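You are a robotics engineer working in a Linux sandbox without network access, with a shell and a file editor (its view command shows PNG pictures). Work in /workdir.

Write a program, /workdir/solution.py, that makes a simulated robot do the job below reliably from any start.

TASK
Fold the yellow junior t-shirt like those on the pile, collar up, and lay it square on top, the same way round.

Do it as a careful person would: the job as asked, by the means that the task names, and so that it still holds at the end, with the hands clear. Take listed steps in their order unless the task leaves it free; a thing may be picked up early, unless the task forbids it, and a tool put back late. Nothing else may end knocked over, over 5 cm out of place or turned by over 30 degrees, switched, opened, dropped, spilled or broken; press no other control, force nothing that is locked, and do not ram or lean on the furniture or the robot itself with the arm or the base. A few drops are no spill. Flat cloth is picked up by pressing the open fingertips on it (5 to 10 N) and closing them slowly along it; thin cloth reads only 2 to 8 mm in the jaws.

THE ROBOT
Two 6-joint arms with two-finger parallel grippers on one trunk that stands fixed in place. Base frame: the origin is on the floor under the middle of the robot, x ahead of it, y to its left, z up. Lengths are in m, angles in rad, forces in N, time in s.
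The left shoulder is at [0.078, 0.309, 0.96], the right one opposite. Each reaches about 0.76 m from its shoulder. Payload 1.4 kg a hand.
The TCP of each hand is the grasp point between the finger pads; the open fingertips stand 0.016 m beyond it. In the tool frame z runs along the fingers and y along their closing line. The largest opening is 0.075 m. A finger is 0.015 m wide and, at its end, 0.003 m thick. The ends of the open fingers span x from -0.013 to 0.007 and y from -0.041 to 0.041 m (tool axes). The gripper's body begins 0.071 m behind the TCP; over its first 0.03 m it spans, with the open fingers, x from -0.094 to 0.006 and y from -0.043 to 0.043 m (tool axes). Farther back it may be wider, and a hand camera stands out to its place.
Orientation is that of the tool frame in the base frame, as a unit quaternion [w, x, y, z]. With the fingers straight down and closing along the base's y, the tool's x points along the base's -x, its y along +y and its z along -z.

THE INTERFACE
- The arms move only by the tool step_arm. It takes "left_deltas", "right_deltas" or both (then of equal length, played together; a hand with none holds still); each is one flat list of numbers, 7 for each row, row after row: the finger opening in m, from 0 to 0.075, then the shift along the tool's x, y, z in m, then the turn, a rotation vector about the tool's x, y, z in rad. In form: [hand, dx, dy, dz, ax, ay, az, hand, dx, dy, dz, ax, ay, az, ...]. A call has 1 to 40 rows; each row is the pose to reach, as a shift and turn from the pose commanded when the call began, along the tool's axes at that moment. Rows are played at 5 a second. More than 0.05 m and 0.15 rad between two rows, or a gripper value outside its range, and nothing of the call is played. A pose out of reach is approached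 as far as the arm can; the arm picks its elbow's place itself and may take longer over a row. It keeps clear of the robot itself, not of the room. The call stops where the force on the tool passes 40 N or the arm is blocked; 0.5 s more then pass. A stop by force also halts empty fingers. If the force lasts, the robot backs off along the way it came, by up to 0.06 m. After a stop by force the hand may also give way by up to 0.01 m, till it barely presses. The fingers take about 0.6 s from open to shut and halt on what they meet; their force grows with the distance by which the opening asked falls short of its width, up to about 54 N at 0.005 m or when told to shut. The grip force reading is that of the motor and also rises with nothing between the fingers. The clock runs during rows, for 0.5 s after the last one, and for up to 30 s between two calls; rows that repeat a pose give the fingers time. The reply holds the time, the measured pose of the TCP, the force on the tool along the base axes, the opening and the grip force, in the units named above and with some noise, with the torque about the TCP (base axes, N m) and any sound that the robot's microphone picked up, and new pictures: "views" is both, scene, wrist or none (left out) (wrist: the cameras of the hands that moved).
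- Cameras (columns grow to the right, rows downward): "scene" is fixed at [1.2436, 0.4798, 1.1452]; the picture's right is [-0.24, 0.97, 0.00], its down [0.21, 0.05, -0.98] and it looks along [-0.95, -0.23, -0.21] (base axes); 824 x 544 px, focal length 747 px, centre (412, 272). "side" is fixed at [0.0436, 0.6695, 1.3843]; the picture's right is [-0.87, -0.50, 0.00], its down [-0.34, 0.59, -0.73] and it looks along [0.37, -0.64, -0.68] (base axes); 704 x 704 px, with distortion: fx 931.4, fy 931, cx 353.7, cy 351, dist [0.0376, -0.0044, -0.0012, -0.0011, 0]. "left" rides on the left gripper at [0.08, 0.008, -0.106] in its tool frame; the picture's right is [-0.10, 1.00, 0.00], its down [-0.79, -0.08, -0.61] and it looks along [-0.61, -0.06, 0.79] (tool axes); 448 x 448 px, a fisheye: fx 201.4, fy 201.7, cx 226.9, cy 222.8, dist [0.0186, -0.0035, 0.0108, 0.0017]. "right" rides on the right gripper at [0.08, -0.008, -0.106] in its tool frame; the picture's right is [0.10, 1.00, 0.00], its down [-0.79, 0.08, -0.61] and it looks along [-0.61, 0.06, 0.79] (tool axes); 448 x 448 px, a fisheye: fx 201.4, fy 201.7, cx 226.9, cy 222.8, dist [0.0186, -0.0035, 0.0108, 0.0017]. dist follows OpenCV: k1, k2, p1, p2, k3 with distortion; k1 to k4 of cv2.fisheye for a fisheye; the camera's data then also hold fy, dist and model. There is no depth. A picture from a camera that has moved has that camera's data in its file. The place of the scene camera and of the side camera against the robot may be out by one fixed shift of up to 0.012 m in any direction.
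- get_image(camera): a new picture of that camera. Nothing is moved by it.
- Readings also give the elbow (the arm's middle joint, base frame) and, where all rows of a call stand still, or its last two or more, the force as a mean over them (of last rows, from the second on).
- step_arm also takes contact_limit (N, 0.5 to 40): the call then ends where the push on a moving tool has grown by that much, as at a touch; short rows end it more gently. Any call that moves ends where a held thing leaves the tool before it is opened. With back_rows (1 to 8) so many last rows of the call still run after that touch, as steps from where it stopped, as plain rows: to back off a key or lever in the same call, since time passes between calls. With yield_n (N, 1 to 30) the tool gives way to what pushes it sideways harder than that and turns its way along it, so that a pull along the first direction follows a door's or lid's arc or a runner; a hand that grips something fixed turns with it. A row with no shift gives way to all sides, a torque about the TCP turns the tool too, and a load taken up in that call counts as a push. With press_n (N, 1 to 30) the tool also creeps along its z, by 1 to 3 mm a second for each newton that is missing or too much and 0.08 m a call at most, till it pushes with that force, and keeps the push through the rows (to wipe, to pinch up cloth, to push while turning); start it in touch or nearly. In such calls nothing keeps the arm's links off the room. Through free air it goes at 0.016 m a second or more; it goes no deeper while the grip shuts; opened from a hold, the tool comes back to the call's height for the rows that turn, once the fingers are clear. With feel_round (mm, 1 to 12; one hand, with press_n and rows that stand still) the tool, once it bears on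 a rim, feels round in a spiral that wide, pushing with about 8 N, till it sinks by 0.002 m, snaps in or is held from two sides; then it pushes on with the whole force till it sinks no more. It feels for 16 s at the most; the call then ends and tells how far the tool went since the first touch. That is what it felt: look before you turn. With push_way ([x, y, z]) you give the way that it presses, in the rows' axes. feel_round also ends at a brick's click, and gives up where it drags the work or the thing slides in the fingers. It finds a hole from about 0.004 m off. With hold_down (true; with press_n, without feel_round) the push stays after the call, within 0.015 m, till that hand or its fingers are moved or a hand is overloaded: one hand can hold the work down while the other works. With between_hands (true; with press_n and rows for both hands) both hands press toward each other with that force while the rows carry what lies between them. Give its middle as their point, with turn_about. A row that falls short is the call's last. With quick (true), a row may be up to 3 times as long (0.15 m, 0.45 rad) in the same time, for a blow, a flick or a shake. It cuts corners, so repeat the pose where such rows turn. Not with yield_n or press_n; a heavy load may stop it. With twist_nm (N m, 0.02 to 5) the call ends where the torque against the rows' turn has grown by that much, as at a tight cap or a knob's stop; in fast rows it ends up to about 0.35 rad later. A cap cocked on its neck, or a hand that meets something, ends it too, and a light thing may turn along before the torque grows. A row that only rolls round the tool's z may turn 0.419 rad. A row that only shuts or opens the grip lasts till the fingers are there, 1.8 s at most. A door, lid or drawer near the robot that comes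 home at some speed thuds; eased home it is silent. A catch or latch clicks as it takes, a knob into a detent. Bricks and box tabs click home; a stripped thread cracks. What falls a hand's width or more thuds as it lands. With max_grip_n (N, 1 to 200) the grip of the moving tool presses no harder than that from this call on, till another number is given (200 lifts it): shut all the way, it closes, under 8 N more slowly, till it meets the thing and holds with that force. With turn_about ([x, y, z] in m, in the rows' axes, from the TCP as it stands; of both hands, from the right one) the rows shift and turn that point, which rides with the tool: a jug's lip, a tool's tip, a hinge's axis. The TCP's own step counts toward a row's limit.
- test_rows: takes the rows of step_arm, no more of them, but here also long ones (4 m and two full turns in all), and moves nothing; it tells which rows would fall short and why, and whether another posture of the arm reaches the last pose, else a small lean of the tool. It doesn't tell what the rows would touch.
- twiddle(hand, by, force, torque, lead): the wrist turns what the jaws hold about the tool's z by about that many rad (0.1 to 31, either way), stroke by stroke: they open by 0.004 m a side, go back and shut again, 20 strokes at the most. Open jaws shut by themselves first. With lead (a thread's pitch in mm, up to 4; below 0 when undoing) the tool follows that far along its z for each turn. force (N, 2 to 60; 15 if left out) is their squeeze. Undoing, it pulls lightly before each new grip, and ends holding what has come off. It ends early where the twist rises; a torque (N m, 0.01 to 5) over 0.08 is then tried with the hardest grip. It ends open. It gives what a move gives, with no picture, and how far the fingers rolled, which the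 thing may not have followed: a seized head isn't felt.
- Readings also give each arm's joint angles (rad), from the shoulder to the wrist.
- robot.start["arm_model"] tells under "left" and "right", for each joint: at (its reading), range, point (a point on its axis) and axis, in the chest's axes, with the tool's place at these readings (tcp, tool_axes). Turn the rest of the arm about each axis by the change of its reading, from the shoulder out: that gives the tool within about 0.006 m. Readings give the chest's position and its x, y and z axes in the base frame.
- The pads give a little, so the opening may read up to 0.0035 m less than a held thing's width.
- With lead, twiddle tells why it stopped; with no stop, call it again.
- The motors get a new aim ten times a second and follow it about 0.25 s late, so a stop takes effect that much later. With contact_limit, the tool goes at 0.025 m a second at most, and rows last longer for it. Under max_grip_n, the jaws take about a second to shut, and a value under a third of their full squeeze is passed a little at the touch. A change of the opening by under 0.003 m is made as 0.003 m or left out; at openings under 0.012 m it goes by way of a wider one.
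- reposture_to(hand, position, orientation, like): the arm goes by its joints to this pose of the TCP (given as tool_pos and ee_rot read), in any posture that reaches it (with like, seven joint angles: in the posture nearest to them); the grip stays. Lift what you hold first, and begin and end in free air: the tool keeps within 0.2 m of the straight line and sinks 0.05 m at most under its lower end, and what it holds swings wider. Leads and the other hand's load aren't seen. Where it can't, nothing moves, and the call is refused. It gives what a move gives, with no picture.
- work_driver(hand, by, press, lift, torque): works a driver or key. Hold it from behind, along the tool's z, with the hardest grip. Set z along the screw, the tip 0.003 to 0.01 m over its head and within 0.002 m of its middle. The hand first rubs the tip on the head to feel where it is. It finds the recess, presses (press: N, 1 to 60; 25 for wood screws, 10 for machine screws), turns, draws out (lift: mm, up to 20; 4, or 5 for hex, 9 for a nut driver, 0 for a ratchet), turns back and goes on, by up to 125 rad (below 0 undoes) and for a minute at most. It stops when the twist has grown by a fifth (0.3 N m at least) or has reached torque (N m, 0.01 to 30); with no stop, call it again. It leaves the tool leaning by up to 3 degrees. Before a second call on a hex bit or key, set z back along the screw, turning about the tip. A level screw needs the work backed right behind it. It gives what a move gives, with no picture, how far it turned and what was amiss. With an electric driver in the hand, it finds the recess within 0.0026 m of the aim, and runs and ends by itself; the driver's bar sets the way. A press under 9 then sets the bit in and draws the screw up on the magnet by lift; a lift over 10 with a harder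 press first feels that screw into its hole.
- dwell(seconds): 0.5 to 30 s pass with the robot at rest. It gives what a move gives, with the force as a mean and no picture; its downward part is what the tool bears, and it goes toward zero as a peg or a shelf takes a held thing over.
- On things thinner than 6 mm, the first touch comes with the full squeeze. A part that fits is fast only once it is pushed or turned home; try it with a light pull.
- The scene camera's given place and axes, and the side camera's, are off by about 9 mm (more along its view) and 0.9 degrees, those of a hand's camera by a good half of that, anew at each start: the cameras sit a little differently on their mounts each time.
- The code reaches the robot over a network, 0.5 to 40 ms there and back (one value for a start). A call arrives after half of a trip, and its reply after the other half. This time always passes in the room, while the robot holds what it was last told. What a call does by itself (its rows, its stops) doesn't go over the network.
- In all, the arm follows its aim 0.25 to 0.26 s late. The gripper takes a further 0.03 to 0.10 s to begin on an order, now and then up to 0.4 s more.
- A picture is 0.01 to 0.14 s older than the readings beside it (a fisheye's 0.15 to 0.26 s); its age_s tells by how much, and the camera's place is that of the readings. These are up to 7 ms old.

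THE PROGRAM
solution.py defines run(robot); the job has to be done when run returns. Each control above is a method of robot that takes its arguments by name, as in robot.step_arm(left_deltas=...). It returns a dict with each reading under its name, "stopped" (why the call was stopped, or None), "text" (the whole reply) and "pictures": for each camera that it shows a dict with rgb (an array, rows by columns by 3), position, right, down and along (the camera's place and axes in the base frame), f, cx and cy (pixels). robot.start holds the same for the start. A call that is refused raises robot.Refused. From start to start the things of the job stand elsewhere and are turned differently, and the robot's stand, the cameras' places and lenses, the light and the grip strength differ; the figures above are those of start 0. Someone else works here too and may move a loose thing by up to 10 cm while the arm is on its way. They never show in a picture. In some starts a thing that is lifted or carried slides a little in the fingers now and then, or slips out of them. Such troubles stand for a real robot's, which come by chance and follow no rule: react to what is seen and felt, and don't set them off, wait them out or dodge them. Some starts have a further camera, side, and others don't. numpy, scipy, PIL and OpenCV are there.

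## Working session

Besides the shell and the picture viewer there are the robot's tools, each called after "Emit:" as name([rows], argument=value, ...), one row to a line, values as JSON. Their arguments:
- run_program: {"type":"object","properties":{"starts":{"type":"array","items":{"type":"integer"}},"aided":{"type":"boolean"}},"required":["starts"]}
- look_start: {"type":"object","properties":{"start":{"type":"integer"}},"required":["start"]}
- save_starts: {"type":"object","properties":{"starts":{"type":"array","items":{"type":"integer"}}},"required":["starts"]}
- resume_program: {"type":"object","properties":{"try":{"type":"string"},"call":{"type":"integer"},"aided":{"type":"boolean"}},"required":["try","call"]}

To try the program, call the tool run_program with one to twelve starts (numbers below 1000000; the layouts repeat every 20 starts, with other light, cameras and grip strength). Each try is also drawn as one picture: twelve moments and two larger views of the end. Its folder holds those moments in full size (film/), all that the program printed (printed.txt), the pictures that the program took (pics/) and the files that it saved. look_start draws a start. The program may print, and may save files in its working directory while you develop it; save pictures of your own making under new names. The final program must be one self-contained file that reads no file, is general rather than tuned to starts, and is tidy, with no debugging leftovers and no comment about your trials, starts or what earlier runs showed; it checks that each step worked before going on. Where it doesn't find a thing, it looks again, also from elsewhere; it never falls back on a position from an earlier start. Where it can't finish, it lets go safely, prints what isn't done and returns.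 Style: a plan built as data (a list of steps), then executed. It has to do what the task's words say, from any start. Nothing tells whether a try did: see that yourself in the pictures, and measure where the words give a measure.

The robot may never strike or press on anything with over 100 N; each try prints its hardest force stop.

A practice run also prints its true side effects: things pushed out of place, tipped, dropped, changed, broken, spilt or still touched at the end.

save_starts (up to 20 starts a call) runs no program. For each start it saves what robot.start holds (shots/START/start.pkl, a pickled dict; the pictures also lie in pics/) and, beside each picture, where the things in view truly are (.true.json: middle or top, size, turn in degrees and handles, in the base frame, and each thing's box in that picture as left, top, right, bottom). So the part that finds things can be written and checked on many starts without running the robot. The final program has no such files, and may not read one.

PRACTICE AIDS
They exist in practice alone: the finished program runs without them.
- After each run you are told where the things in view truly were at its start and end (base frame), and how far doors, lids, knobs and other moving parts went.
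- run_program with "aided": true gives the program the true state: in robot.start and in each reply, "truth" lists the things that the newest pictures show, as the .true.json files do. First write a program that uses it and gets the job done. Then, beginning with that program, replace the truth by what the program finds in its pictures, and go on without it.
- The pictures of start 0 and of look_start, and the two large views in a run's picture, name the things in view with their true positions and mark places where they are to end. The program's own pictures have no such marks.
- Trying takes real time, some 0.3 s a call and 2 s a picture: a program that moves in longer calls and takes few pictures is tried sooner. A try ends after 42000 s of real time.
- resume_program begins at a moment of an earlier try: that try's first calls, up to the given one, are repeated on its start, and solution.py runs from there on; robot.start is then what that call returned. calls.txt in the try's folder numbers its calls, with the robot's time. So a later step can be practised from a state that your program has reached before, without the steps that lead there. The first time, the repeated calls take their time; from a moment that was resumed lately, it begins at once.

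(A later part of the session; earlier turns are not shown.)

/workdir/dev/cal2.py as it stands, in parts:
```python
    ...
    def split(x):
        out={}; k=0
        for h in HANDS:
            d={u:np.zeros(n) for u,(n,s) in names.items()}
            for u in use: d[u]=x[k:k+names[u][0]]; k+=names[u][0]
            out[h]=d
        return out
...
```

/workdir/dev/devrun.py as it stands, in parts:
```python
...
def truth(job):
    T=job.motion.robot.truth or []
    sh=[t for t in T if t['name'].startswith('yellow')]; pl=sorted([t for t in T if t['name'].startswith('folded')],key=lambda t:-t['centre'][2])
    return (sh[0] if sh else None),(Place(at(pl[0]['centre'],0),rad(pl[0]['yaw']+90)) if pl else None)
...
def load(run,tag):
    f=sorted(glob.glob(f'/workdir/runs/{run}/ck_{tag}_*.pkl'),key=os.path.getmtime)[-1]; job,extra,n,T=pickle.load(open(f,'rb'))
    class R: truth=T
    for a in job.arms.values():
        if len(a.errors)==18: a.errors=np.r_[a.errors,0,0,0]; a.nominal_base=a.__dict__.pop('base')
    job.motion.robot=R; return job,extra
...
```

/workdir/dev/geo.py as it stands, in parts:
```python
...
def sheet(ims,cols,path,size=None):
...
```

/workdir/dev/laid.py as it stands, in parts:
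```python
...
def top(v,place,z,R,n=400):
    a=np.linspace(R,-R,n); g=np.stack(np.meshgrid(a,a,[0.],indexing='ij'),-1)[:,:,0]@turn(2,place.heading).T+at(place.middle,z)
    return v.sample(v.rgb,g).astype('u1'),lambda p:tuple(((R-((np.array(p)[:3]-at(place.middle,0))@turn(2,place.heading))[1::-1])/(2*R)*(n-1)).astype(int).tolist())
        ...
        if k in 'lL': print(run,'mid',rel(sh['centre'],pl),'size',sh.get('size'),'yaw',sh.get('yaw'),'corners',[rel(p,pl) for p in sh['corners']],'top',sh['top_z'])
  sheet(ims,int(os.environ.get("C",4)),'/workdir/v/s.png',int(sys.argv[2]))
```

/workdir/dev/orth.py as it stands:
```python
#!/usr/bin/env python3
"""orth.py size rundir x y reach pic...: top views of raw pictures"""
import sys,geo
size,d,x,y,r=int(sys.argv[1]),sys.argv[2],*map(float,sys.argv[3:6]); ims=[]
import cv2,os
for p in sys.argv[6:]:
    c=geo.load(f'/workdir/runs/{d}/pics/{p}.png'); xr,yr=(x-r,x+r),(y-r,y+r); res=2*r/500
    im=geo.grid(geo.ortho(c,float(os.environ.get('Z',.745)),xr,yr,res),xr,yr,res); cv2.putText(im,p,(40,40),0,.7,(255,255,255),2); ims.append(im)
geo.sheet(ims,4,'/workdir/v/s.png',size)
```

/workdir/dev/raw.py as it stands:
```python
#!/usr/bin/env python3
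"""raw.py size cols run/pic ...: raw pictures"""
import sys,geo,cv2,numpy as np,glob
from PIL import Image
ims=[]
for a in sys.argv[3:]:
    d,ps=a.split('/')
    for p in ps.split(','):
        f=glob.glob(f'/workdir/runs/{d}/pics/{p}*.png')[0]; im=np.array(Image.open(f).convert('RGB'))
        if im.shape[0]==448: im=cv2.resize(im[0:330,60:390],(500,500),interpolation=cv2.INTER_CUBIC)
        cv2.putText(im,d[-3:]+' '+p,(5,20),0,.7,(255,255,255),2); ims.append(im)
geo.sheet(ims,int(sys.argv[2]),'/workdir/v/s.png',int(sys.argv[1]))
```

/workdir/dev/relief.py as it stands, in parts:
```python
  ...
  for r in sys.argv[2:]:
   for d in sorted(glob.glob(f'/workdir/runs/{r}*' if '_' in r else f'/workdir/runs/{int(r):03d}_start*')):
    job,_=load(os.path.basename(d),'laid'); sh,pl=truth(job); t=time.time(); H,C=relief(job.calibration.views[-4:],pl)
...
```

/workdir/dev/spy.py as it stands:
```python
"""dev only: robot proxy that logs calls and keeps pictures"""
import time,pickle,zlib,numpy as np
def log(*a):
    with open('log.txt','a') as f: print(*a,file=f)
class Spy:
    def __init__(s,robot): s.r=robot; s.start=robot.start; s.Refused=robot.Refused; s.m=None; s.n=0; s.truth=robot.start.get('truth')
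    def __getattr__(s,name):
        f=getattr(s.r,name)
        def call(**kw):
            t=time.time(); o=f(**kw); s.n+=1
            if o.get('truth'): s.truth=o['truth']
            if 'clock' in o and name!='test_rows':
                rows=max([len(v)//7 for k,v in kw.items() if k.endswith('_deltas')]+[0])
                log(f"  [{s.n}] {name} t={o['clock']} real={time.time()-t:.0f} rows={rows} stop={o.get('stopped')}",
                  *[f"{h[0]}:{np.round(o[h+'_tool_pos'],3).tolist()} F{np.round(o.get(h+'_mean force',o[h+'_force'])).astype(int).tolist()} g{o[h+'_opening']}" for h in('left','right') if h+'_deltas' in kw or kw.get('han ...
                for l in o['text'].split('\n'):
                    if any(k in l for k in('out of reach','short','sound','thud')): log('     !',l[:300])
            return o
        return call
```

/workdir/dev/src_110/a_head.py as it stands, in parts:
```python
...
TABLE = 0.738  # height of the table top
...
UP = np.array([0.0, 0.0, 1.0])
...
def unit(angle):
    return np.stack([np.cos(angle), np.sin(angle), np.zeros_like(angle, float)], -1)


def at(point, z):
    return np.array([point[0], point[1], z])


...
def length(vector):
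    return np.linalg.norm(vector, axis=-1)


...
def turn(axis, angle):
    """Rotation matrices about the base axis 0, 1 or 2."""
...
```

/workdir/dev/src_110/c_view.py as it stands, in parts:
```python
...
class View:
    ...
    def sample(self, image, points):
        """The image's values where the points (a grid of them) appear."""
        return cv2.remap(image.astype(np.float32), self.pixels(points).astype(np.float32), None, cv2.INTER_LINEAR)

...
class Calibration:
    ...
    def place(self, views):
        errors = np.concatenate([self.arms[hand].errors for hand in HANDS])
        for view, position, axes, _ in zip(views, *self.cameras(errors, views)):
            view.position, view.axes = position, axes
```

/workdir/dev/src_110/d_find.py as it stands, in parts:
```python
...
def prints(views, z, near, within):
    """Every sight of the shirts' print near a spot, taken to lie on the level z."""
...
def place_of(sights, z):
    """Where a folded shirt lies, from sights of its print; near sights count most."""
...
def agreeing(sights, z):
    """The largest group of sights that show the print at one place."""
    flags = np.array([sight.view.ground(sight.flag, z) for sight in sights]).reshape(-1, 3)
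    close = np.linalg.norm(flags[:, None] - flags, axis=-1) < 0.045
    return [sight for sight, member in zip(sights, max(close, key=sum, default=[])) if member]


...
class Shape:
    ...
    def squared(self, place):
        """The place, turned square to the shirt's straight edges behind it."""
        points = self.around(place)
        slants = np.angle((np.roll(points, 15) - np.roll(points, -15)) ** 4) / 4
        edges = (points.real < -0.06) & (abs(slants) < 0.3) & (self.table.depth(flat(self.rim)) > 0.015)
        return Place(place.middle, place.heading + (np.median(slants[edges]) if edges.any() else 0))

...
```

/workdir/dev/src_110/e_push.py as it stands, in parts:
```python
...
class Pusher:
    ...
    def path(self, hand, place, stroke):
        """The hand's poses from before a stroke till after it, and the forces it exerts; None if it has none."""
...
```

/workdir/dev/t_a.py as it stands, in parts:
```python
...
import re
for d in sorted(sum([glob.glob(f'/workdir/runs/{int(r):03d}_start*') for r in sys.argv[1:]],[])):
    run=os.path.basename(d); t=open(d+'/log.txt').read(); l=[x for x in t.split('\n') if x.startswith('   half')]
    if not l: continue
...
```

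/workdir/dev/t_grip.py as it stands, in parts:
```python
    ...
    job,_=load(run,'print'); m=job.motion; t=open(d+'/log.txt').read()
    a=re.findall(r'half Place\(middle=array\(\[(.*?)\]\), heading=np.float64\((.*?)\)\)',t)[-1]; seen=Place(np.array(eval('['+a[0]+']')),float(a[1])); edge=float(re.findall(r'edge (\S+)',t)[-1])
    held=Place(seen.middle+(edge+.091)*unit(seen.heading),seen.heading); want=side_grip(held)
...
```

```bash
cd /workdir/dev; cat > lip.py <<'EOF'
#!/usr/bin/env python3
"""lip.py size RUN..: height map of the half-folded shirt next to the top view of the result"""
from devrun import *
import re,relief as RL
from geo import sheet
from laid import top
def hmap(views,place,base,R,levels):
    a=np.arange(R,-R-1e-6,-.002); g=np.stack(np.meshgrid(a[int(R*150):-int(R*100)],a,[0.],indexing='ij'),-1)[:,:,0]@turn(2,place.heading).T+at(place.middle,base)
    logs=[np.log(v.rgb[...,:2].mean(-1)+8).astype('f4') for v in views]; S=[]
    for h in levels:
        F=[]
        for v,l in zip(views,logs):
            x=v.sample(l,g+h*UP); x=x-cv2.GaussianBlur(x,(0,0),2.); x/=np.sqrt(cv2.GaussianBlur(x*x,(0,0),2.)+1e-5); F.append(x*v.sample(v.yellow,g+h*UP))
        S.append(cv2.GaussianBlur(sum(F)**2-sum(f*f for f in F),(0,0),2.)/12)
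    S=ndimage.gaussian_filter1d(np.array(S),.8,axis=0); return levels[S.argmax(0)],S.max(0),g
ims=[]
for r in sys.argv[2:]:
  for d in sorted(glob.glob(f'/workdir/runs/{r}*' if '_' in r else f'/workdir/runs/{int(r):03d}_start*')):
    n=os.path.basename(d)
    try: job,_=load(n,'print'); j2,_=load(n,'laid')
    except IndexError: continue
    V=job.calibration.views[-4:]; z=TABLE+.015; S=agreeing(prints(V,z,job.middle,.18),z)
    if not S: continue
    p=job.shirt.squared(place_of(S,z)); H,C,g=hmap(V,p,TABLE,.2,np.arange(-.006,.05,.002))
    im=cv2.applyColorMap(np.clip(H/.04*255,0,255).astype('u1'),cv2.COLORMAP_TURBO)[...,::-1].copy(); im[C<.08]=128
    im=cv2.resize(im,(400,300),interpolation=cv2.INTER_NEAREST); al=(g[:,0]-p.middle)@unit(p.heading); prof=np.median(H[:,50:150],1)
    lip=prof[(al<-.085)&(al>-.115)].max()-prof[(al<-.02)&(al>-.06)].mean()
    T=open(d+'/log.txt').read().split('>> fold_in_half')[-1]; took=re.findall(r'took (\[.*\])',T); w=re.findall(r'width (\S+) tension (\S+)',T)
    print(n,'lip %.0f'%(lip*1e3),took,w,re.findall(r'edge (\S+)',T),flush=True)
    cv2.putText(im,n.replace('_start','/')+' lip %.0f'%(lip*1e3),(5,18),0,.6,(255,255,255),2)
    sh,pl=truth(j2); v=min(j2.calibration.views[-4:],key=lambda v:length(at(v.position-j2.middle,0))); t=top(v,pl,.825,.14,300)[0]
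    t=np.clip(t*(160/np.median(t[100:200,100:200,0])),0,255).astype('u1'); ims.append(np.hstack([im,t]))
sheet(ims,3,'/workdir/v/s.png',int(sys.argv[1]))
EOF
rm -f ../v/s.png; timeout 570 python3 lip.py 560 107 109
```

```text
107_start240 lip 2 ['[0.0037, 0.0019]', '[0.0061, 0.007]'] [('0.276', '0.008'), ('0.296', '0.011')] ['-0.108']
107_start241 lip 12 ['[0.0031, 0.0023]', '[0.0062, 0.0062]'] [('0.272', '0.006'), ('0.292', '0.012')] ['-0.121']
107_start243 lip 9 ['[0.0029, 0.0022]', '[0.0061, 0.0068]'] [('0.267', '0.006'), ('0.287', '0.010')] ['-0.117']
107_start244 lip 11 ['[0.0032, 0.0022]', '[0.0065, 0.0072]'] [('0.273', '0.003'), ('0.293', '0.016')] ['-0.129']
107_start246 lip 12 ['[0.0027, 0.0024]', '[0.0065, 0.0062]'] [('0.271', '0.001'), ('0.291', '0.012')] ['-0.121']
107_start247 lip 10 ['[0.0036, 0.0027]', '[0.0065, 0.006]'] [('0.274', '0.001'), ('0.294', '0.011')] ['-0.126']
107_start253 lip 12 ['[0.0023, 0.0023]', '[0.0082, 0.0062]'] [('0.275', '0.009'), ('0.295', '0.015')] ['-0.121']
107_start254 lip 15 ['[0.0021, 0.0027]', '[0.0067, 0.0061]'] [('0.272', '0.003'), ('0.292', '0.011')] ['-0.122']
107_start256 lip 8 ['[0.0027, 0.0024]', '[0.0068, 0.0061]'] [('0.274', '0.006'), ('0.294', '0.013')] ['-0.120']
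107_start258 lip 12 ['[0.0033, 0.0029]', '[0.0066, 0.0066]'] [('0.270', '0.005'), ('0.290', '0.019')] ['-0.122']
107_start259 lip 9 ['[0.0029, 0.0024]', '[0.0066, 0.0065]'] [('0.276', '0.009'), ('0.296', '0.014')] ['-0.120']
107_start280 lip -0 ['[0.0036, 0.0022]', '[0.0069, 0.0065]'] [('0.260', '0.004'), ('0.280', '0.007'), ('0.300', '0.019')] ['-0.101']
109_start260 lip 6 ['[0.0036, 0.0022]', '[0.005, 0.0059]'] [('0.277', '0.008'), ('0.297', '0.011')] ['-0.111']
109_start262 lip 8 ['[0.0032, 0.0023]', '[0.0052, 0.007]'] [('0.275', '0.008'), ('0.295', '0.012')] ['-0.126']
109_start264 lip 10 ['[0.0034, 0.0027]', '[0.006, 0.0068]'] [('0.269', '0.007'), ('0.289', '0.014')] ['-0.131']
109_start267 lip 10 ['[0.0032, 0.0032]', '[0.0061, 0.0072]'] [('0.276', '0.007'), ('0.296', '0.010')] ['-0.117']
109_start268 lip 12 ['[0.0032, 0.0028]', '[0.0062, 0.0066]'] [('0.276', '0.007'), ('0.296', '0.015')] ['-0.113']
109_start269 lip 10 ['[0.0036, 0.0025]', '[0.0065, 0.0061]'] [('0.270', '0.007'), ('0.290', '0.008'), ('0.310', '0.021')] ['-0.129']
109_start270 lip 10 ['[0.0023, 0.0029]', '[0.0068, 0.0055]'] [('0.278', '0.007'), ('0.298', '0.015')] ['-0.119']
109_start273 lip 8 ['[0.003, 0.0018]', '[0.0064, 0.0057]'] [('0.274', '0.005'), ('0.294', '0.012')] ['-0.122']
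109_start278 lip 11 ['[0.0022, 0.0031]', '[0.0062, 0.0059]'] [('0.270', '0.006'), ('0.290', '0.013')] ['-0.122']
109_start284 lip 12 ['[0.0034, 0.0031]', '[0.0065, 0.0056]'] [('0.284', '0.001'), ('0.304', '0.012')] ['-0.118']
109_start300 lip 4 ['[0.0036, 0.003]', '[0.0066, 0.0059]'] [('0.273', '0.004'), ('0.293', '0.011')] ['-0.104']
```

View /workdir/v/s.png

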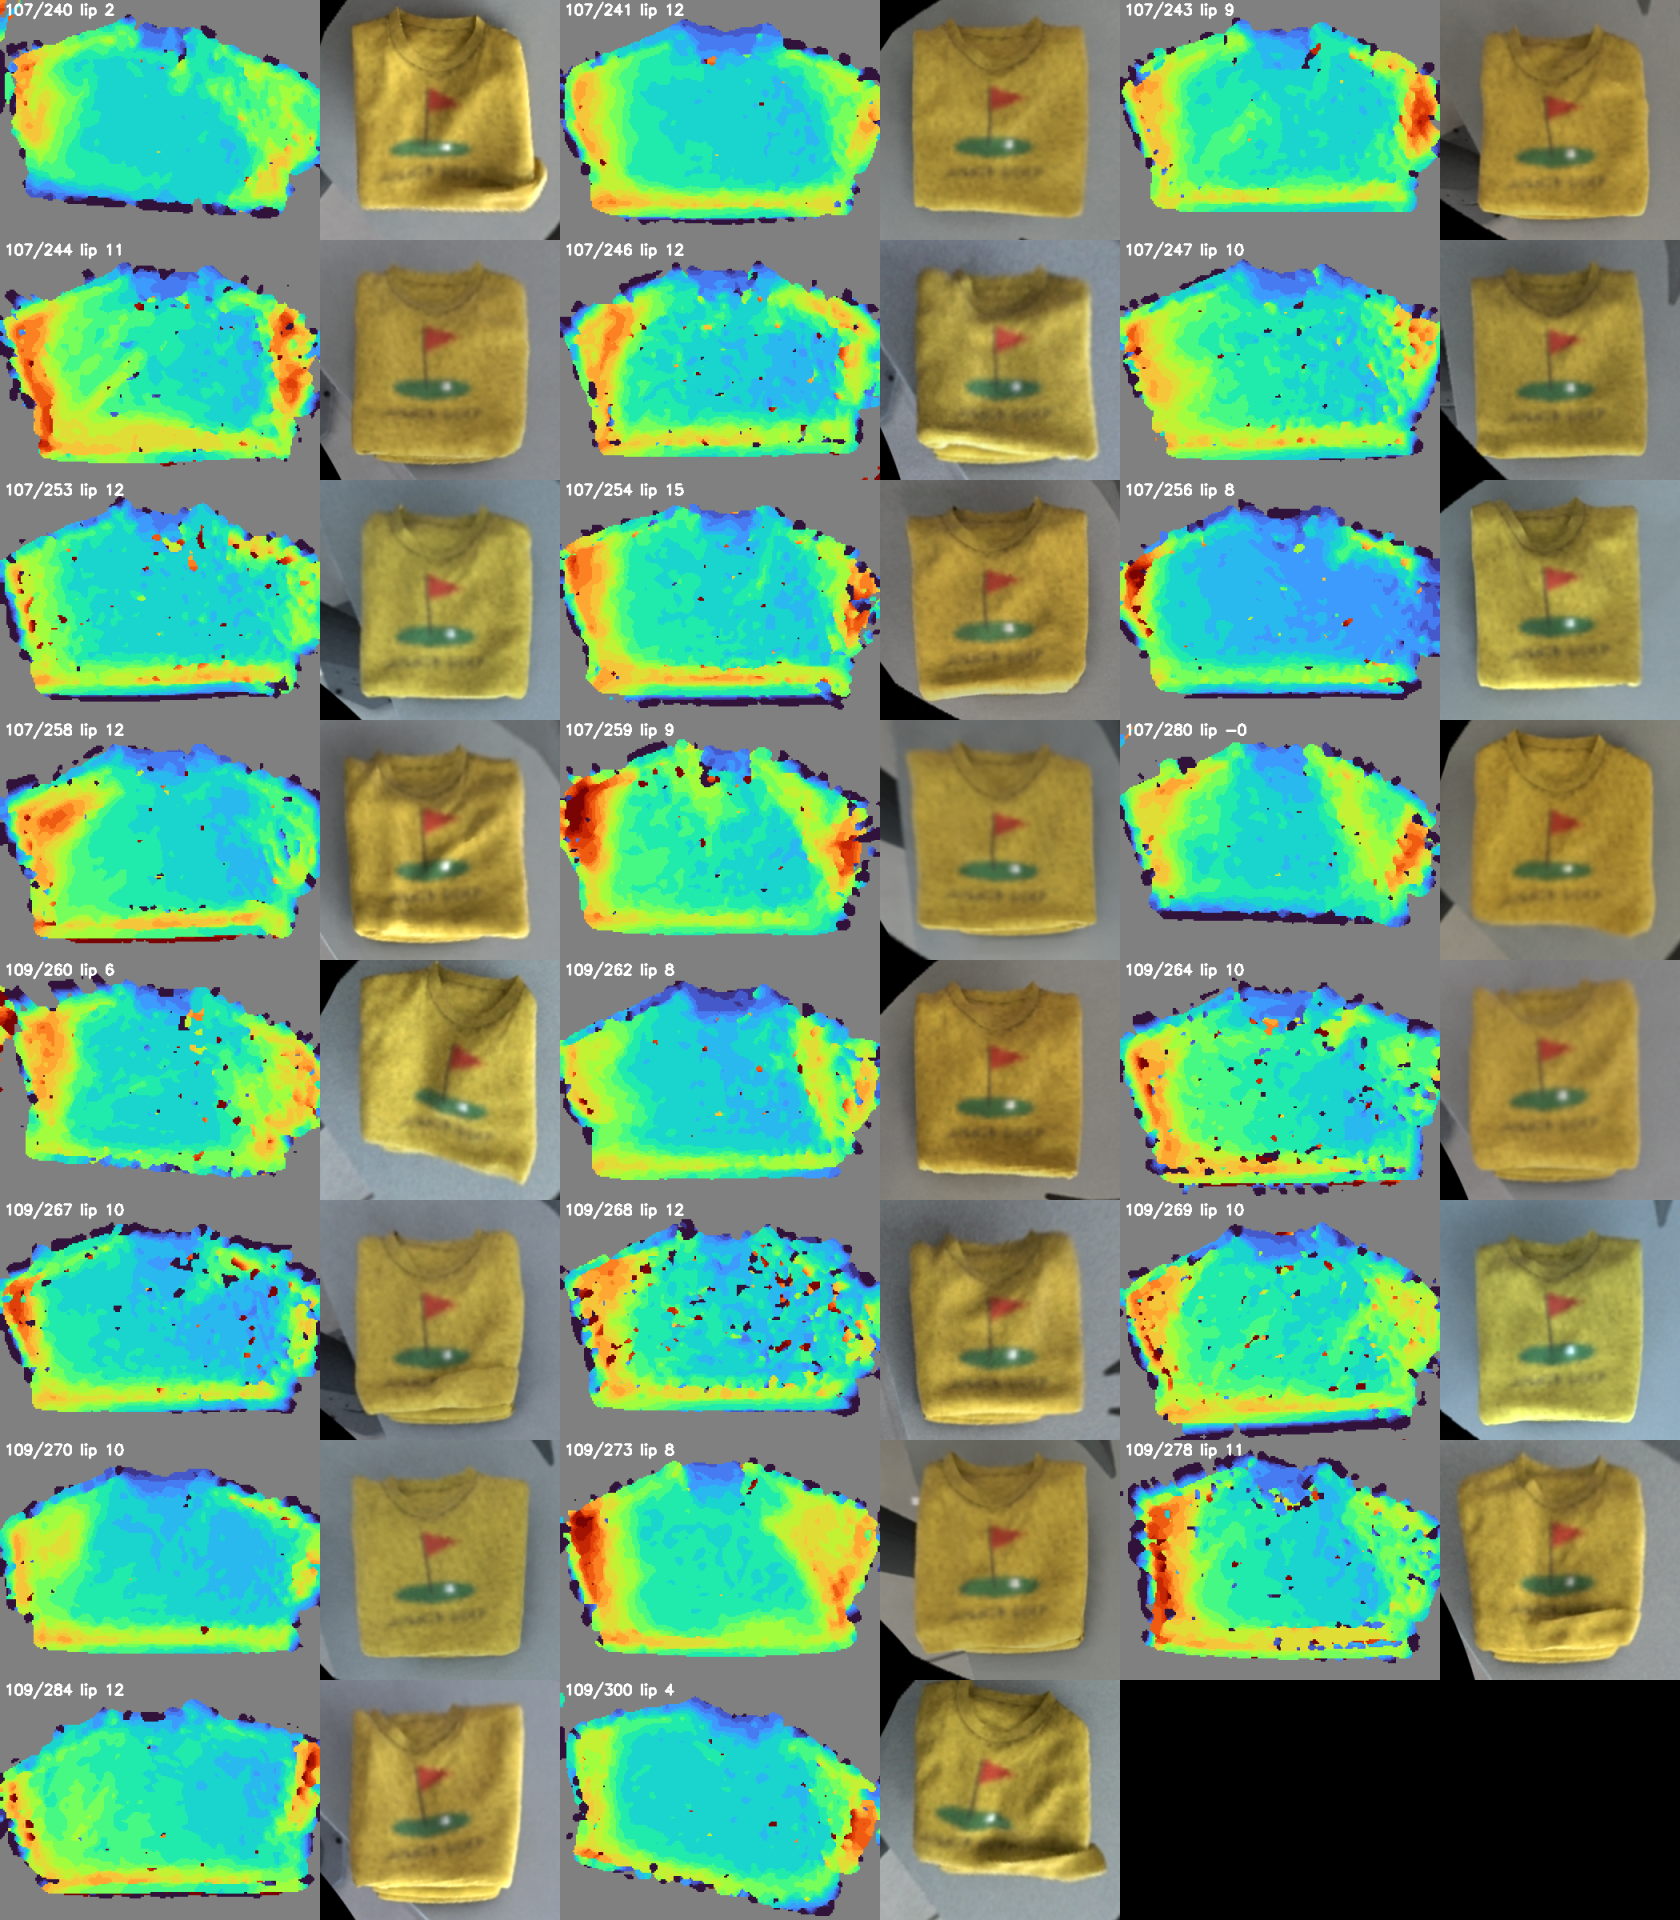

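```bash
cd /workdir/dev; cat hang2.py; grep -n "grip = \|goal = " src_107/g_job.py src_108/g_job.py ../src/g_job.py; rm -f ../v/s.png; python3 hang2.py 400 109_start267 109_start278 109_start300 107_start240 109_start262 109_start268 109_start269 109_start270 107_start241 107_start243 107_start247 107_start253
```

```text
#!/usr/bin/env python3
"""hang2.py size rundir..: scene + right pictures at last hang"""
from devrun import *
from geo import sheet,Image
import json
ims=[]
for r in sys.argv[2:]:
    d='/workdir/runs/'+r
    cks=sorted(glob.glob(d+'/ck_hang*.pkl'),key=os.path.getmtime); job,_,n,_=pickle.load(open(cks[-1],'rb')); m=job.motion
    calls=[l for l in open(d+'/log.txt') if 'CK hang' in l or 'SETBACK' in l]
    idx=[i for i,l in enumerate(calls) if 'CK hang' in l][-1]
    f=sorted(glob.glob(d+'/pics/*scene.png'))[1:][idx]
    c=json.load(open(f[:-4]+'.json')); v=(m.pose('left').tip+m.pose('right').tip)/2-.11*UP-c['position']; z=v@c['along']; px=(c['cx']+c['f']*(v@c['right'])/z,c['cy']+c['f']*(v@c['down'])/z); n=int(c['f']*.42/z)
    im=cv2.resize(cv2.getRectSubPix(np.array(Image.open(f).convert('RGB')),(n,n),px),(400,400),interpolation=cv2.INTER_CUBIC)
    cv2.putText(im,d.split('start')[1],(5,18),0,.6,(255,0,0),2); ims.append(im)
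    k=int(os.path.basename(f)[:3]); g=d+'/pics/%03d_right.png'%(k+1)
    ims.append(cv2.resize(np.array(Image.open(g).convert('RGB')),(400,400)) if os.path.exists(g) else np.zeros((400,400,3),'u1'))
sheet(ims,6,'/workdir/v/s.png',int(sys.argv[1]))
src_107/g_job.py:242:        grip = edge + 0.091 - 0.005 * self.failures
src_107/g_job.py:245:        goal = Place(self.pile.middle + (grip - (front + back) / 2 + 0.009) * unit(self.pile.heading), self.pile.heading)
src_107/g_job.py:364:            goal = pusher.drag_goal(self.pile)
src_108/g_job.py:245:        grip = edge + 0.091 - 0.005 * self.failures
src_108/g_job.py:248:        goal = Place(self.pile.middle + (grip - (front + back) / 2 + 0.009) * unit(self.pile.heading), self.pile.heading)
src_108/g_job.py:367:            goal = pusher.drag_goal(self.pile)
../src/g_job.py:245:        grip = edge + 0.085 - 0.004 * self.failures
../src/g_job.py:248:        goal = Place(self.pile.middle + (grip - (front + back) / 2 + 0.013) * unit(self.pile.heading), self.pile.heading)
../src/g_job.py:370:                goal = pusher.drag_goal(self.pile, reluctance)
```

View /workdir/v/s.png

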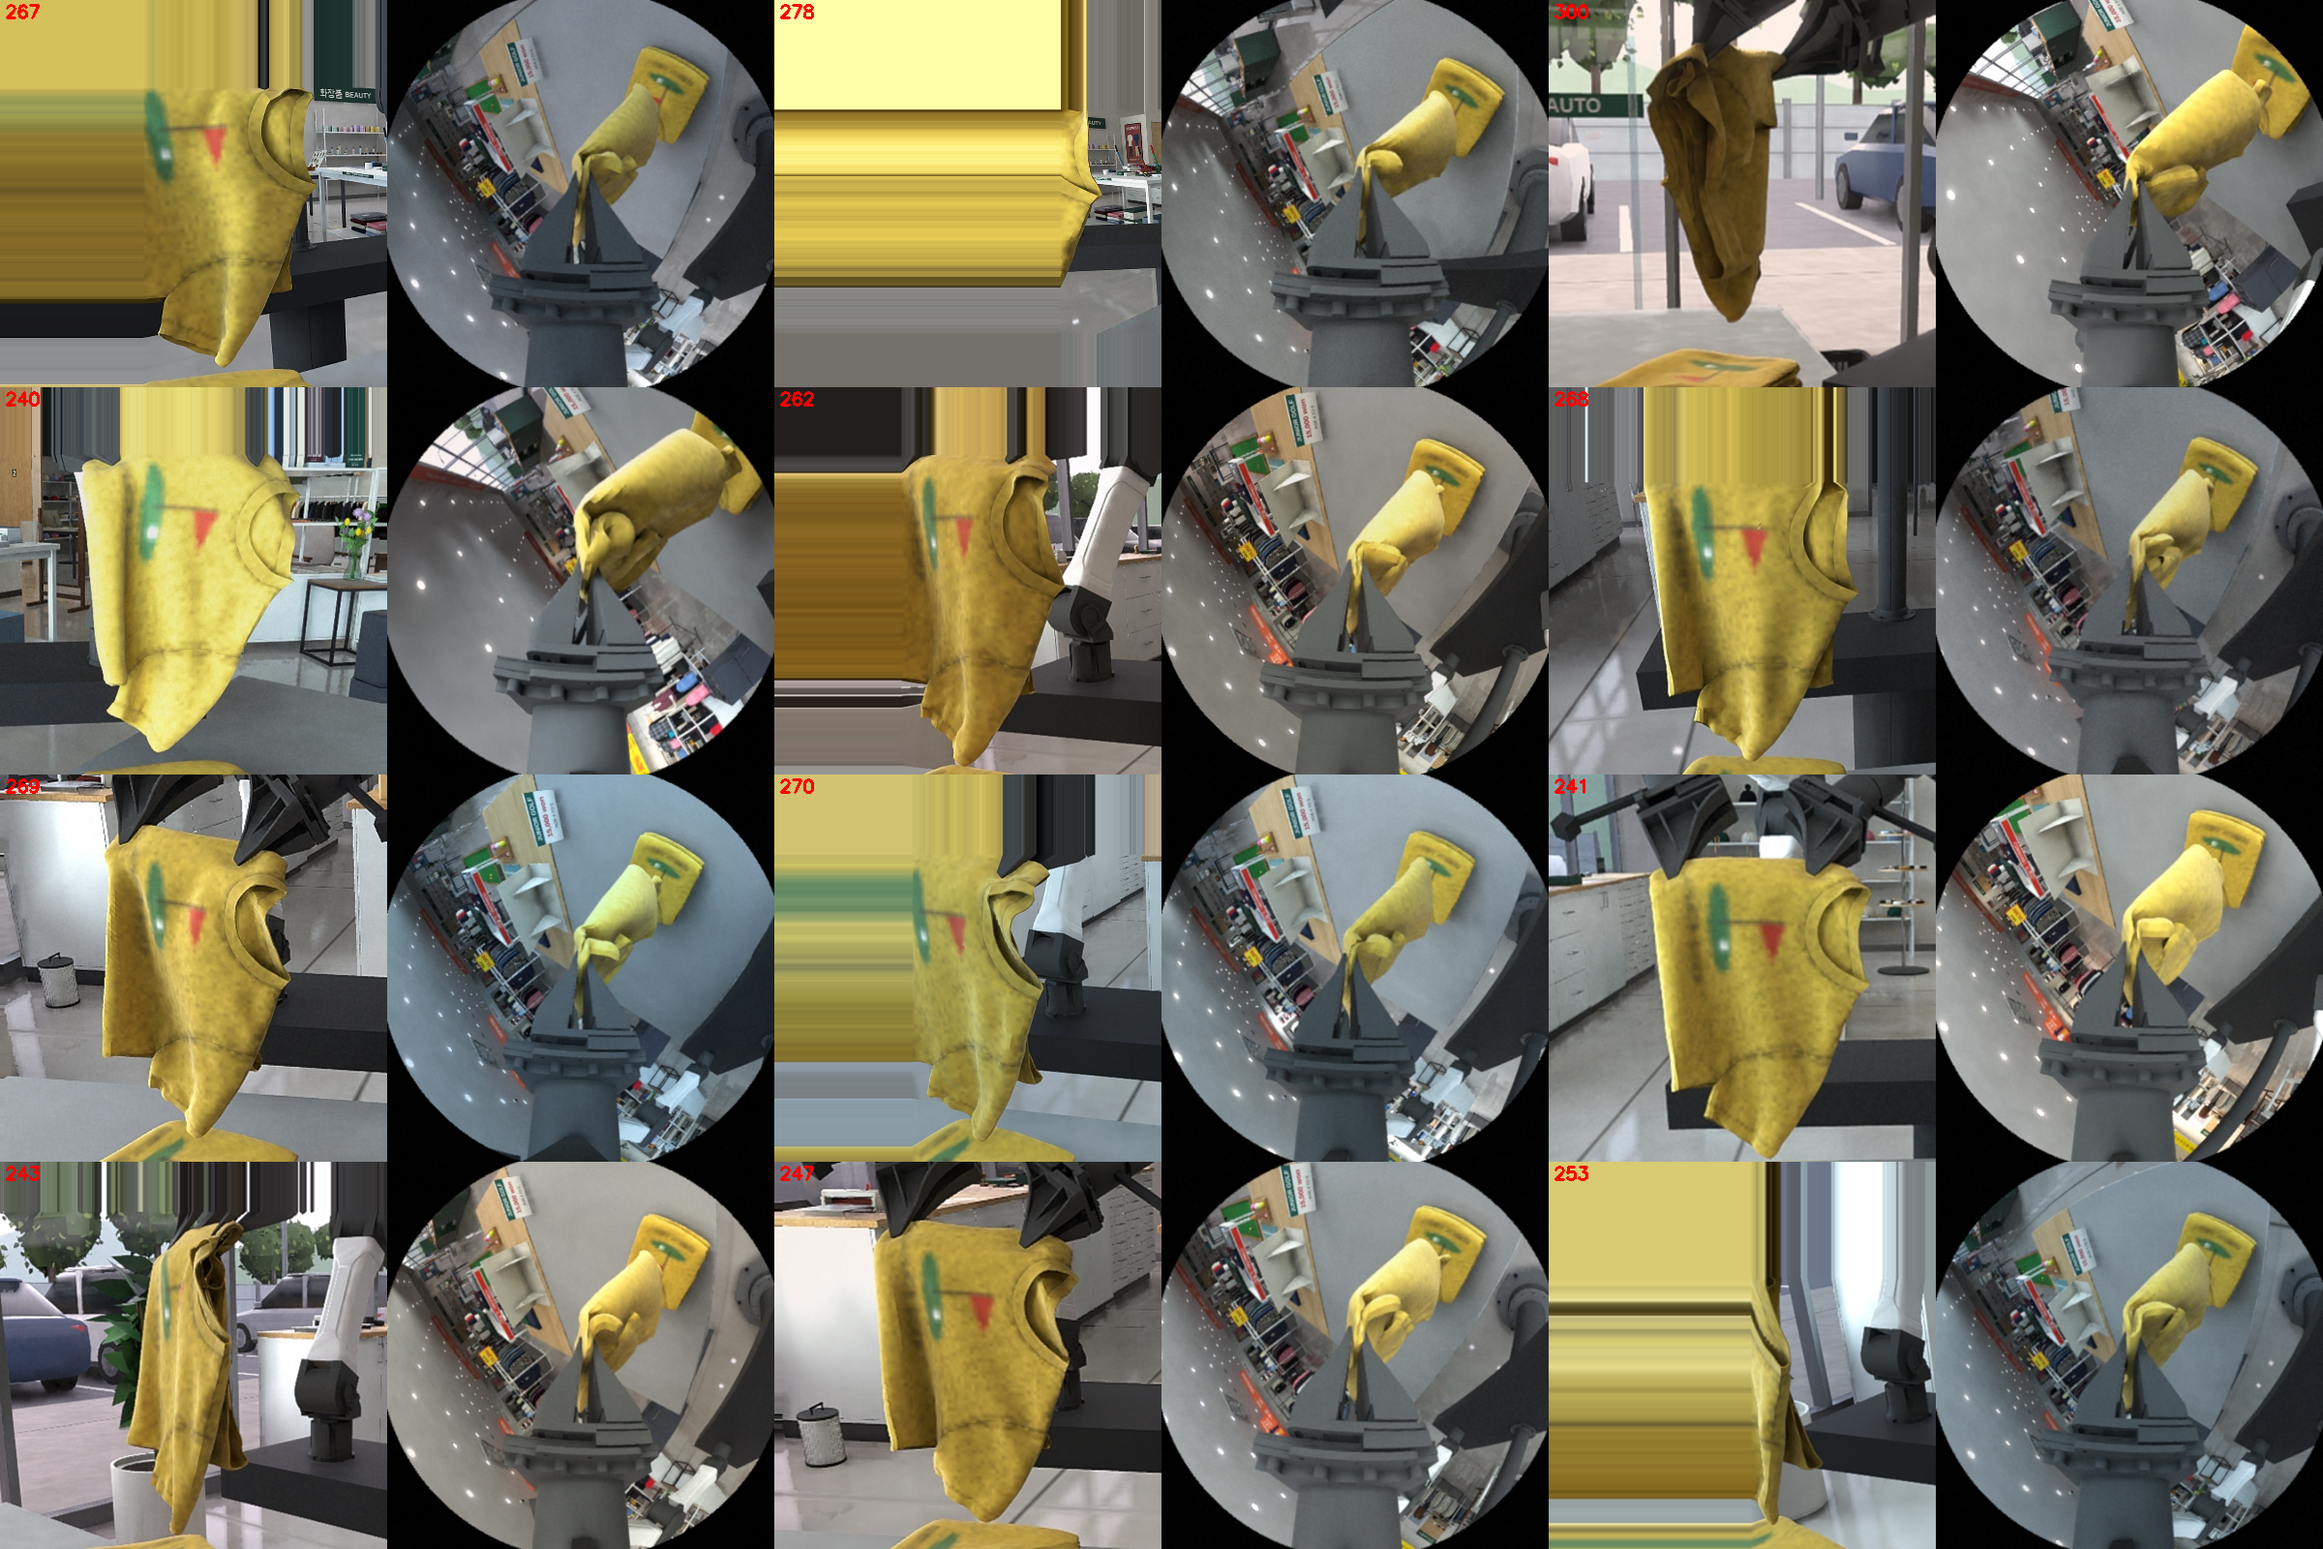

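```bash
cd /workdir/dev; cat ../src/e_push.py; cat t_plan.py
```

```text
# ---------------------------------------------------------------- sliding the pile

# A fingertip pushes on a face (0: toward the collar, then on round to the left), so far to the left
# of the pile's point of balance, over that distance.
Stroke = namedtuple("Stroke", "face side distance")
Obstacle = namedtuple("Obstacle", "outline margin cost")  # the cost is for each metre by which the pile comes too near
BALANCE = -0.008  # that point, from the pile's middle toward the collar
DEPTHS, SIDES_OF_FACE = HALF[[0, 1, 0, 1]] + [BALANCE, 0, -BALANCE, 0], np.array([0.054, 0.064, 0.054, 0.064])
GYRATION = 0.0061  # square of the radius at which the table's friction acts on the pile


def pushed(place, stroke, share=1.0):
    """Where a stroke, or a share of it, leaves the pile."""
    distance = share * stroke.distance
    swing = -distance * stroke.side / GYRATION
    way, heading = place.heading + stroke.face * np.pi / 2 + swing / 2, place.heading + swing
    chord = (distance * np.sinc(swing / 2 / np.pi))[..., None] * unit(way)
    return Place(place.middle + chord + BALANCE * (unit(place.heading) - unit(heading)), heading)


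def contact(place, stroke):
    """Where the fingertip is when it touches the pile, and which way it pushes."""
    way = place.heading + stroke.face * np.pi / 2
    offset = stroke.side[..., None] * unit(way + np.pi / 2) - DEPTHS[stroke.face][..., None] * unit(way)
    return place.middle + BALANCE * unit(place.heading) + offset, way


def misplacement(place, goal):
    return length(place.middle - goal.middle), abs(wrap(place.heading - goal.heading))


class Pusher:
    """Plans strokes on the pile's lowest shirt that take the pile to a goal."""

    # Without and with the folded shirt riding on it: the pile's top, the force that slides it, how near its goal it
    # should end, and how near to the arm's base and how far from it it can be pushed, by the angle between push and arm.
    ANGLES = rad([0, 30, 60, 90, 120, 150, 180])
    BARE = PILE_TOP + 0.003, 1.5, 0.03, [0.33, 0.25, 0.21, 0, 0, 0, 0], [0.715, 0.72, 0.685, 0.645, 0.56, 0.48, 0.41]
    LADEN = PILE_TOP + 0.04, 1.9, 0.022, [0.38, 0.3, 0.24, 0, 0, 0, 0], [0.715, 0.715, 0.67, 0.6, 0.5, 0.43, 0.38]
    ACROSS = unit(rad([[24], [-24]]))  # an arm that reaches across the robot stays ahead of a line with this normal
    CELL, CELLS = np.array([0.02, 0.02, rad(10)]), np.array([27, 75, 29])  # the grid of places: x, y, turn from the goal
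    CORNER = np.array([0.24, -0.74, rad(-140)])
    HOPELESS, DRAGGING = 8.0, 2.0  # costs: of a pile that no strokes take to the goal, and of dragging it there instead
    # The corners of the closed fingertips, and the rest of the hand: fingers, body, rail, camera and wrist.
    FINGERTIPS = np.column_stack(combinations([-0.005, 0.01], [-0.004, 0.004], [0.0]))
    HAND = np.array([(x, side * y, -z) for side in (-1, 1) for x, y, z in [
        *((x, y, z) for y, z in ((0.01, 0.02), (0.019, 0.04), (0.031, 0.055), (0.032, 0.08)) for x in (0.01, -0.005 - z)),
        (0.01, 0.043, 0.087), (-0.091, 0.043, 0.087), (-0.037, 0.068, 0.116), (-0.105, 0, 0.116),
        (0.075, 0.02, 0.1), (0.105, 0.02, 0.125), (-0.041, 0.04, 0.18)]])

    def __init__(self, arms, table, goal, load, obstacle=None, outward=False):
        """Work out, for a grid of places, the cost of getting to the goal from each, or outward from it to each."""
        self.arms, self.table, self.goal, self.obstacle = arms, table, goal, obstacle
        self.top, self.force, self.tolerance, *self.reach = load
        self.failed = []  # where strokes began that came to grief
        self.visited = []  # where the pile has been
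        self.corner = goal.middle - self.CELL * np.round((goal.middle - self.CORNER) / self.CELL)  # one cell is the goal
        grid = self.corner + self.CELL * np.column_stack(combinations(*map(range, self.CELLS)))
        places = Place(grid * [1, 1, 0], goal.heading + grid[:, 2])
        usable = np.nonzero(table.depth(places.middle) > 0.08)[0]
        moves = []
        for stroke in map(Stroke._make, zip(*self.strokes(7, [0.02, 0.04, 0.065, 0.095]))):
            costs = self.cost(pushed(select(places, usable), stroke, -1.0 * outward), stroke).min(0)
            starts = usable[np.isfinite(costs)]
            moves.append((starts.astype(np.int32), costs[np.isfinite(costs)].astype(np.float32),
                          self.cells(pushed(select(places, starts), stroke, -1.0 if outward else 1.0))))
        values = self.untidiness(places)
        for _ in range(14):
            self.values = ndimage.gaussian_filter(values.reshape(self.CELLS), 0.4)
            for starts, costs, ends in moves:
                values[starts] = np.minimum(values[starts], costs + self.lookup(ends))

    def strokes(self, sides, distances):
        """Strokes that keep well away from the pile's corners."""
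        face, side, distance = combinations(np.arange(4), np.linspace(-1, 1, sides), distances)
        strokes = Stroke(face, side * SIDES_OF_FACE[face], distance)
        return select(strokes, abs(pushed(Place(0, 0), strokes).heading) < 0.85)

    def cells(self, places):
        grid = np.column_stack([places.middle[:, :2], wrap(places.heading - self.goal.heading)])
        return ((grid - self.corner) / self.CELL).T.astype(np.float32)

    def lookup(self, cells):
        return ndimage.map_coordinates(self.values, cells, order=1, cval=self.HOPELESS)

    def untidiness(self, place):
        """The cost of leaving the pile at a place."""
        away, askew = misplacement(place, self.goal)
        error = (away ** 2 + (0.12 * askew) ** 2) / self.tolerance ** 2
        return np.minimum(0.2 * error + 0.1 * error ** 2, self.HOPELESS)

    def remaining(self, places):
        """The cost of getting to the goal from each place."""
        return np.minimum(self.untidiness(places), self.lookup(self.cells(places)))

    def or_dragged(self, places):
        """The same, or that of dragging the pile where that is less."""
        return np.minimum(self.remaining(places), self.DRAGGING + 3 * misplacement(places, self.goal)[0])

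    def cost(self, place, stroke):
        """The cost of strokes for each hand."""
        margins, trespass = 1.0, 0.0
        for share in (0, 1):
            now = pushed(place, stroke, share)
            tip, way = contact(now, stroke)
            offsets = tip - [[at(self.arms[hand].base, 0)] for hand in HANDS]
            angles = abs(wrap(way - bearing(offsets)))
            near, far = (np.interp(angles, self.ANGLES, limits) for limits in self.reach)
            for margin in (self.table.depth(now.middle) - 0.08, self.table.depth(tip - 0.03 * unit(way)),
                           tip[:, 0] - 0.245 - 0.11 * np.maximum(0, np.cos(way)), length(offsets) - near,
                           far - length(offsets), (offsets * self.ACROSS).sum(-1)):
                margins = np.minimum(margins, margin)
            if self.obstacle:
                points = np.concatenate([pile_points(now), (tip - 0.03 * unit(way))[:, None]], 1)
                trespass += self.obstacle.cost * np.maximum(0, self.obstacle.outline.depth(points).max(1) + self.obstacle.margin)
        return np.where(margins < 0, np.inf,
                        0.13 + 10 * stroke.distance ** 2 + 6 * np.maximum(0, 0.02 - margins) + trespass)

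    def drag_goal(self, place, reluctance):
        """Where the pile is best drawn in to before it is pushed; that is where it is if strokes alone do better."""
        shifts = 0.02 * np.column_stack(combinations(np.arange(-9, 10), np.arange(-6, 7), [0]))
        shifts = shifts[shifts @ unit(bearing(-place.middle)) >= 0.7 * length(shifts)]
        places = Place(place.middle + shifts, np.full(len(shifts), place.heading))
        return places.middle[np.argmin(self.remaining(places) + reluctance * shifts.any(1) + 3 * length(shifts))]

    def next_stroke(self, place):
        """The best stroke, with the hand for it and its path; None if the pile is best left where it is."""
        strokes = self.strokes(19, np.arange(0.018, 0.1, 0.011))
        ends = pushed(place, strokes)
        totals = self.cost(place, strokes) + self.remaining(ends)
        for away, askew in (misplacement(ends, earlier) for earlier in self.visited):
            totals += 0.25 * np.exp(-(away / 0.035) ** 2 - (askew / 0.3) ** 2)
        self.visited.append(place)
        for tip in self.failed:
            totals += length(contact(place, strokes)[0] - tip) < 0.04
        for side, index in zip(*np.unravel_index(np.argsort(totals, axis=None)[:150], totals.shape)):
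            if totals[side, index] < self.untidiness(place):
                hand, stroke = HANDS[side], select(strokes, index)
                path = self.path(hand, place, stroke)
                if path:
                    return stroke, hand, path
        return None

    def postures(self, hand, tip, way, stroke):
        """Postures, with their costs, in which the closed fingers meet the pile steeply, and at its lowest shirt first."""
        arm = self.arms[hand]
        yaw, tilt, lean = combinations(rad(np.arange(-110, 111, 10)), rad([8, 14, 21, 28, 35, 43]), rad(np.arange(-50, 51, 10)))
        frames = spin(-tilt[:, None] * unit(way + np.pi / 2)) @ downward(bearing(tip - arm.base) + yaw, lean, way + np.pi / 2)
        ends, body = (points @ frames.transpose(0, 2, 1) for points in (self.FINGERTIPS, self.HAND))
        leading = ends[np.arange(len(ends)), (ends @ unit(way)).argmax(1)]
        lowest = ends[..., 2].min(1)
        q, _ = solved = arm.solve(tip - np.column_stack([leading[:, :2], lowest]), frames)
        freedom = np.minimum(arm.freedom(*solved, arm.pose(q).tip, frames), 2.8 - q[:, 2])
        heights = body[..., 2] - lowest[:, None]
        behind = np.minimum(*((leading[:, None] - body) @ unit(way + error) for error in (-0.1, 0.1)))
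        beside = abs(stroke.side + (body - leading[:, None]) @ unit(way + np.pi / 2)) - HALF[1 - stroke.face % 2] - 0.02
        clearance = np.minimum(np.max([TABLE + heights - self.top - 0.01, behind - 0.05 * heights, beside], 0),
                               heights - 0.006 + 0.1 * self.HAND[:, 2]).min(1)
        wedge = (behind / heights)[:, self.HAND[:, 2] == -0.02].min(1)
        fault = 40 * np.maximum(0, 0.08 - freedom) + 300 * np.maximum(0, -clearance)
        return q, fault + 0.2 * (1 + frames[:, 2, 2]) + 0.6 * np.maximum(0, wedge - 0.15) + 40 * (leading[:, 2] - lowest)

    def path(self, hand, place, stroke):
        """The hand's poses from before a stroke till after it, and the forces it exerts; None if it has none."""
        tips, ways = contact(pushed(place, stroke, np.array([0, 0, 0.25, 0.5, 0.75, 1, 1])), stroke)
        ahead, loaded = np.array([[-0.025, 0, 0.003, 0.003, 0.003, 0.003, -0.02], [0, 0.3, 1, 1, 1, 1, 0]])
        layers = []
        for tip, way in zip(tips + ahead[:, None] * unit(ways) + TABLE * UP, ways):
            q, cost = self.postures(hand, tip, way, stroke)
            q, cost = q[cost < 1], cost[cost < 1]
            if not len(q):
                return None
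            totals = cost[None] + (layers[-1][2][:, None] + ((q - layers[-1][0][:, None]) ** 2).sum(-1) if layers else 0)
            layers.append((q, totals.argmin(0), totals.min(0)))
        choice, path = layers[-1][2].argmin(), []
        for q, came_from, _ in layers[::-1]:
            path.insert(0, q[choice])
            choice = came_from[choice]
        if abs(np.diff(path, axis=0)).max() < 0.9:
            return self.arms[hand].pose(np.array(path)), self.force * loaded[:, None] * unit(ways)
        return None
from surv import *
class M(Motion):
    def __init__(s,arms): s.arms=arms; s.aim={h:arms[h].parked for h in HANDS}
P=lambda p:'(%.2f %.2f %d)'%(*p.middle[:2],np.degrees(p.heading))
import os
def get(s):
    f=f'/tmp/tab{s}.pkl'
    if not os.path.exists(f):
        C,sh,pl=survey(s); pile=Place(at(pl['centre'],0),rad(pl['yaw']+90)); pickle.dump((C.arms,find_table(C.views,pile.middle),pile,sh),open(f,'wb'))
    return pickle.load(open(f,'rb'))
def sim(pu,p):
    L=[]
    for k in range(14):
        r=pu.next_stroke(p)
        if r is None: break
        st,h,(po,f)=r; z=po.frame[2][:,2]; L.append('%s%d:%d/%d'%(h[0],st.face,st.distance*1e3,np.degrees(np.arctan2(z@unit(bearing(f[2])),-z[2])))); p=pushed(p,st)
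    d,an=misplacement(p,pu.goal); return f'{" ".join(L)} left {d:.3f} {np.degrees(an):.0f}',p
if __name__=='__main__':
  for s in map(int,sys.argv[1:]):
    arms,T,pile,sh=get(s); m=M(arms)
    t=time.time(); pu=Pusher(arms,T,pile,Pusher.LADEN); po=Pusher(arms,T,pile,Pusher.BARE,outward=True); t0=time.time()-t; t=time.time(); A,B=folding_sites(m,T,po,pu); c=[float(q.remaining(Place(B.middle[None],B.heading[None]))[0]) for q in(po,pu)]; t=time.time()-t
    S1=spreading_site(m,T,[pile],BY_SLEEVES,-.02,.02); S2=spreading_site(m,T,[pile,B],BY_HEM,.08,.19)
    print(f'{s} pile {P(pile)} S1 {P(S1)} S2 {P(S2)} A {P(A)} B {P(B)} cost {c[0]:.2f} {c[1]:.2f} {t0:.0f}+{t:.0f}s')
    pb=Pusher(arms,T,B,Pusher.BARE); c=pb.remaining(select(pile,None))[0]; o,p=sim(pb,pile._replace(middle=(g:=pb.drag_goal(pile)))); o='%.2f %s '%(c,g)+o; print('    out',o,'| back',sim(pu,p)[0],flush=True)
```

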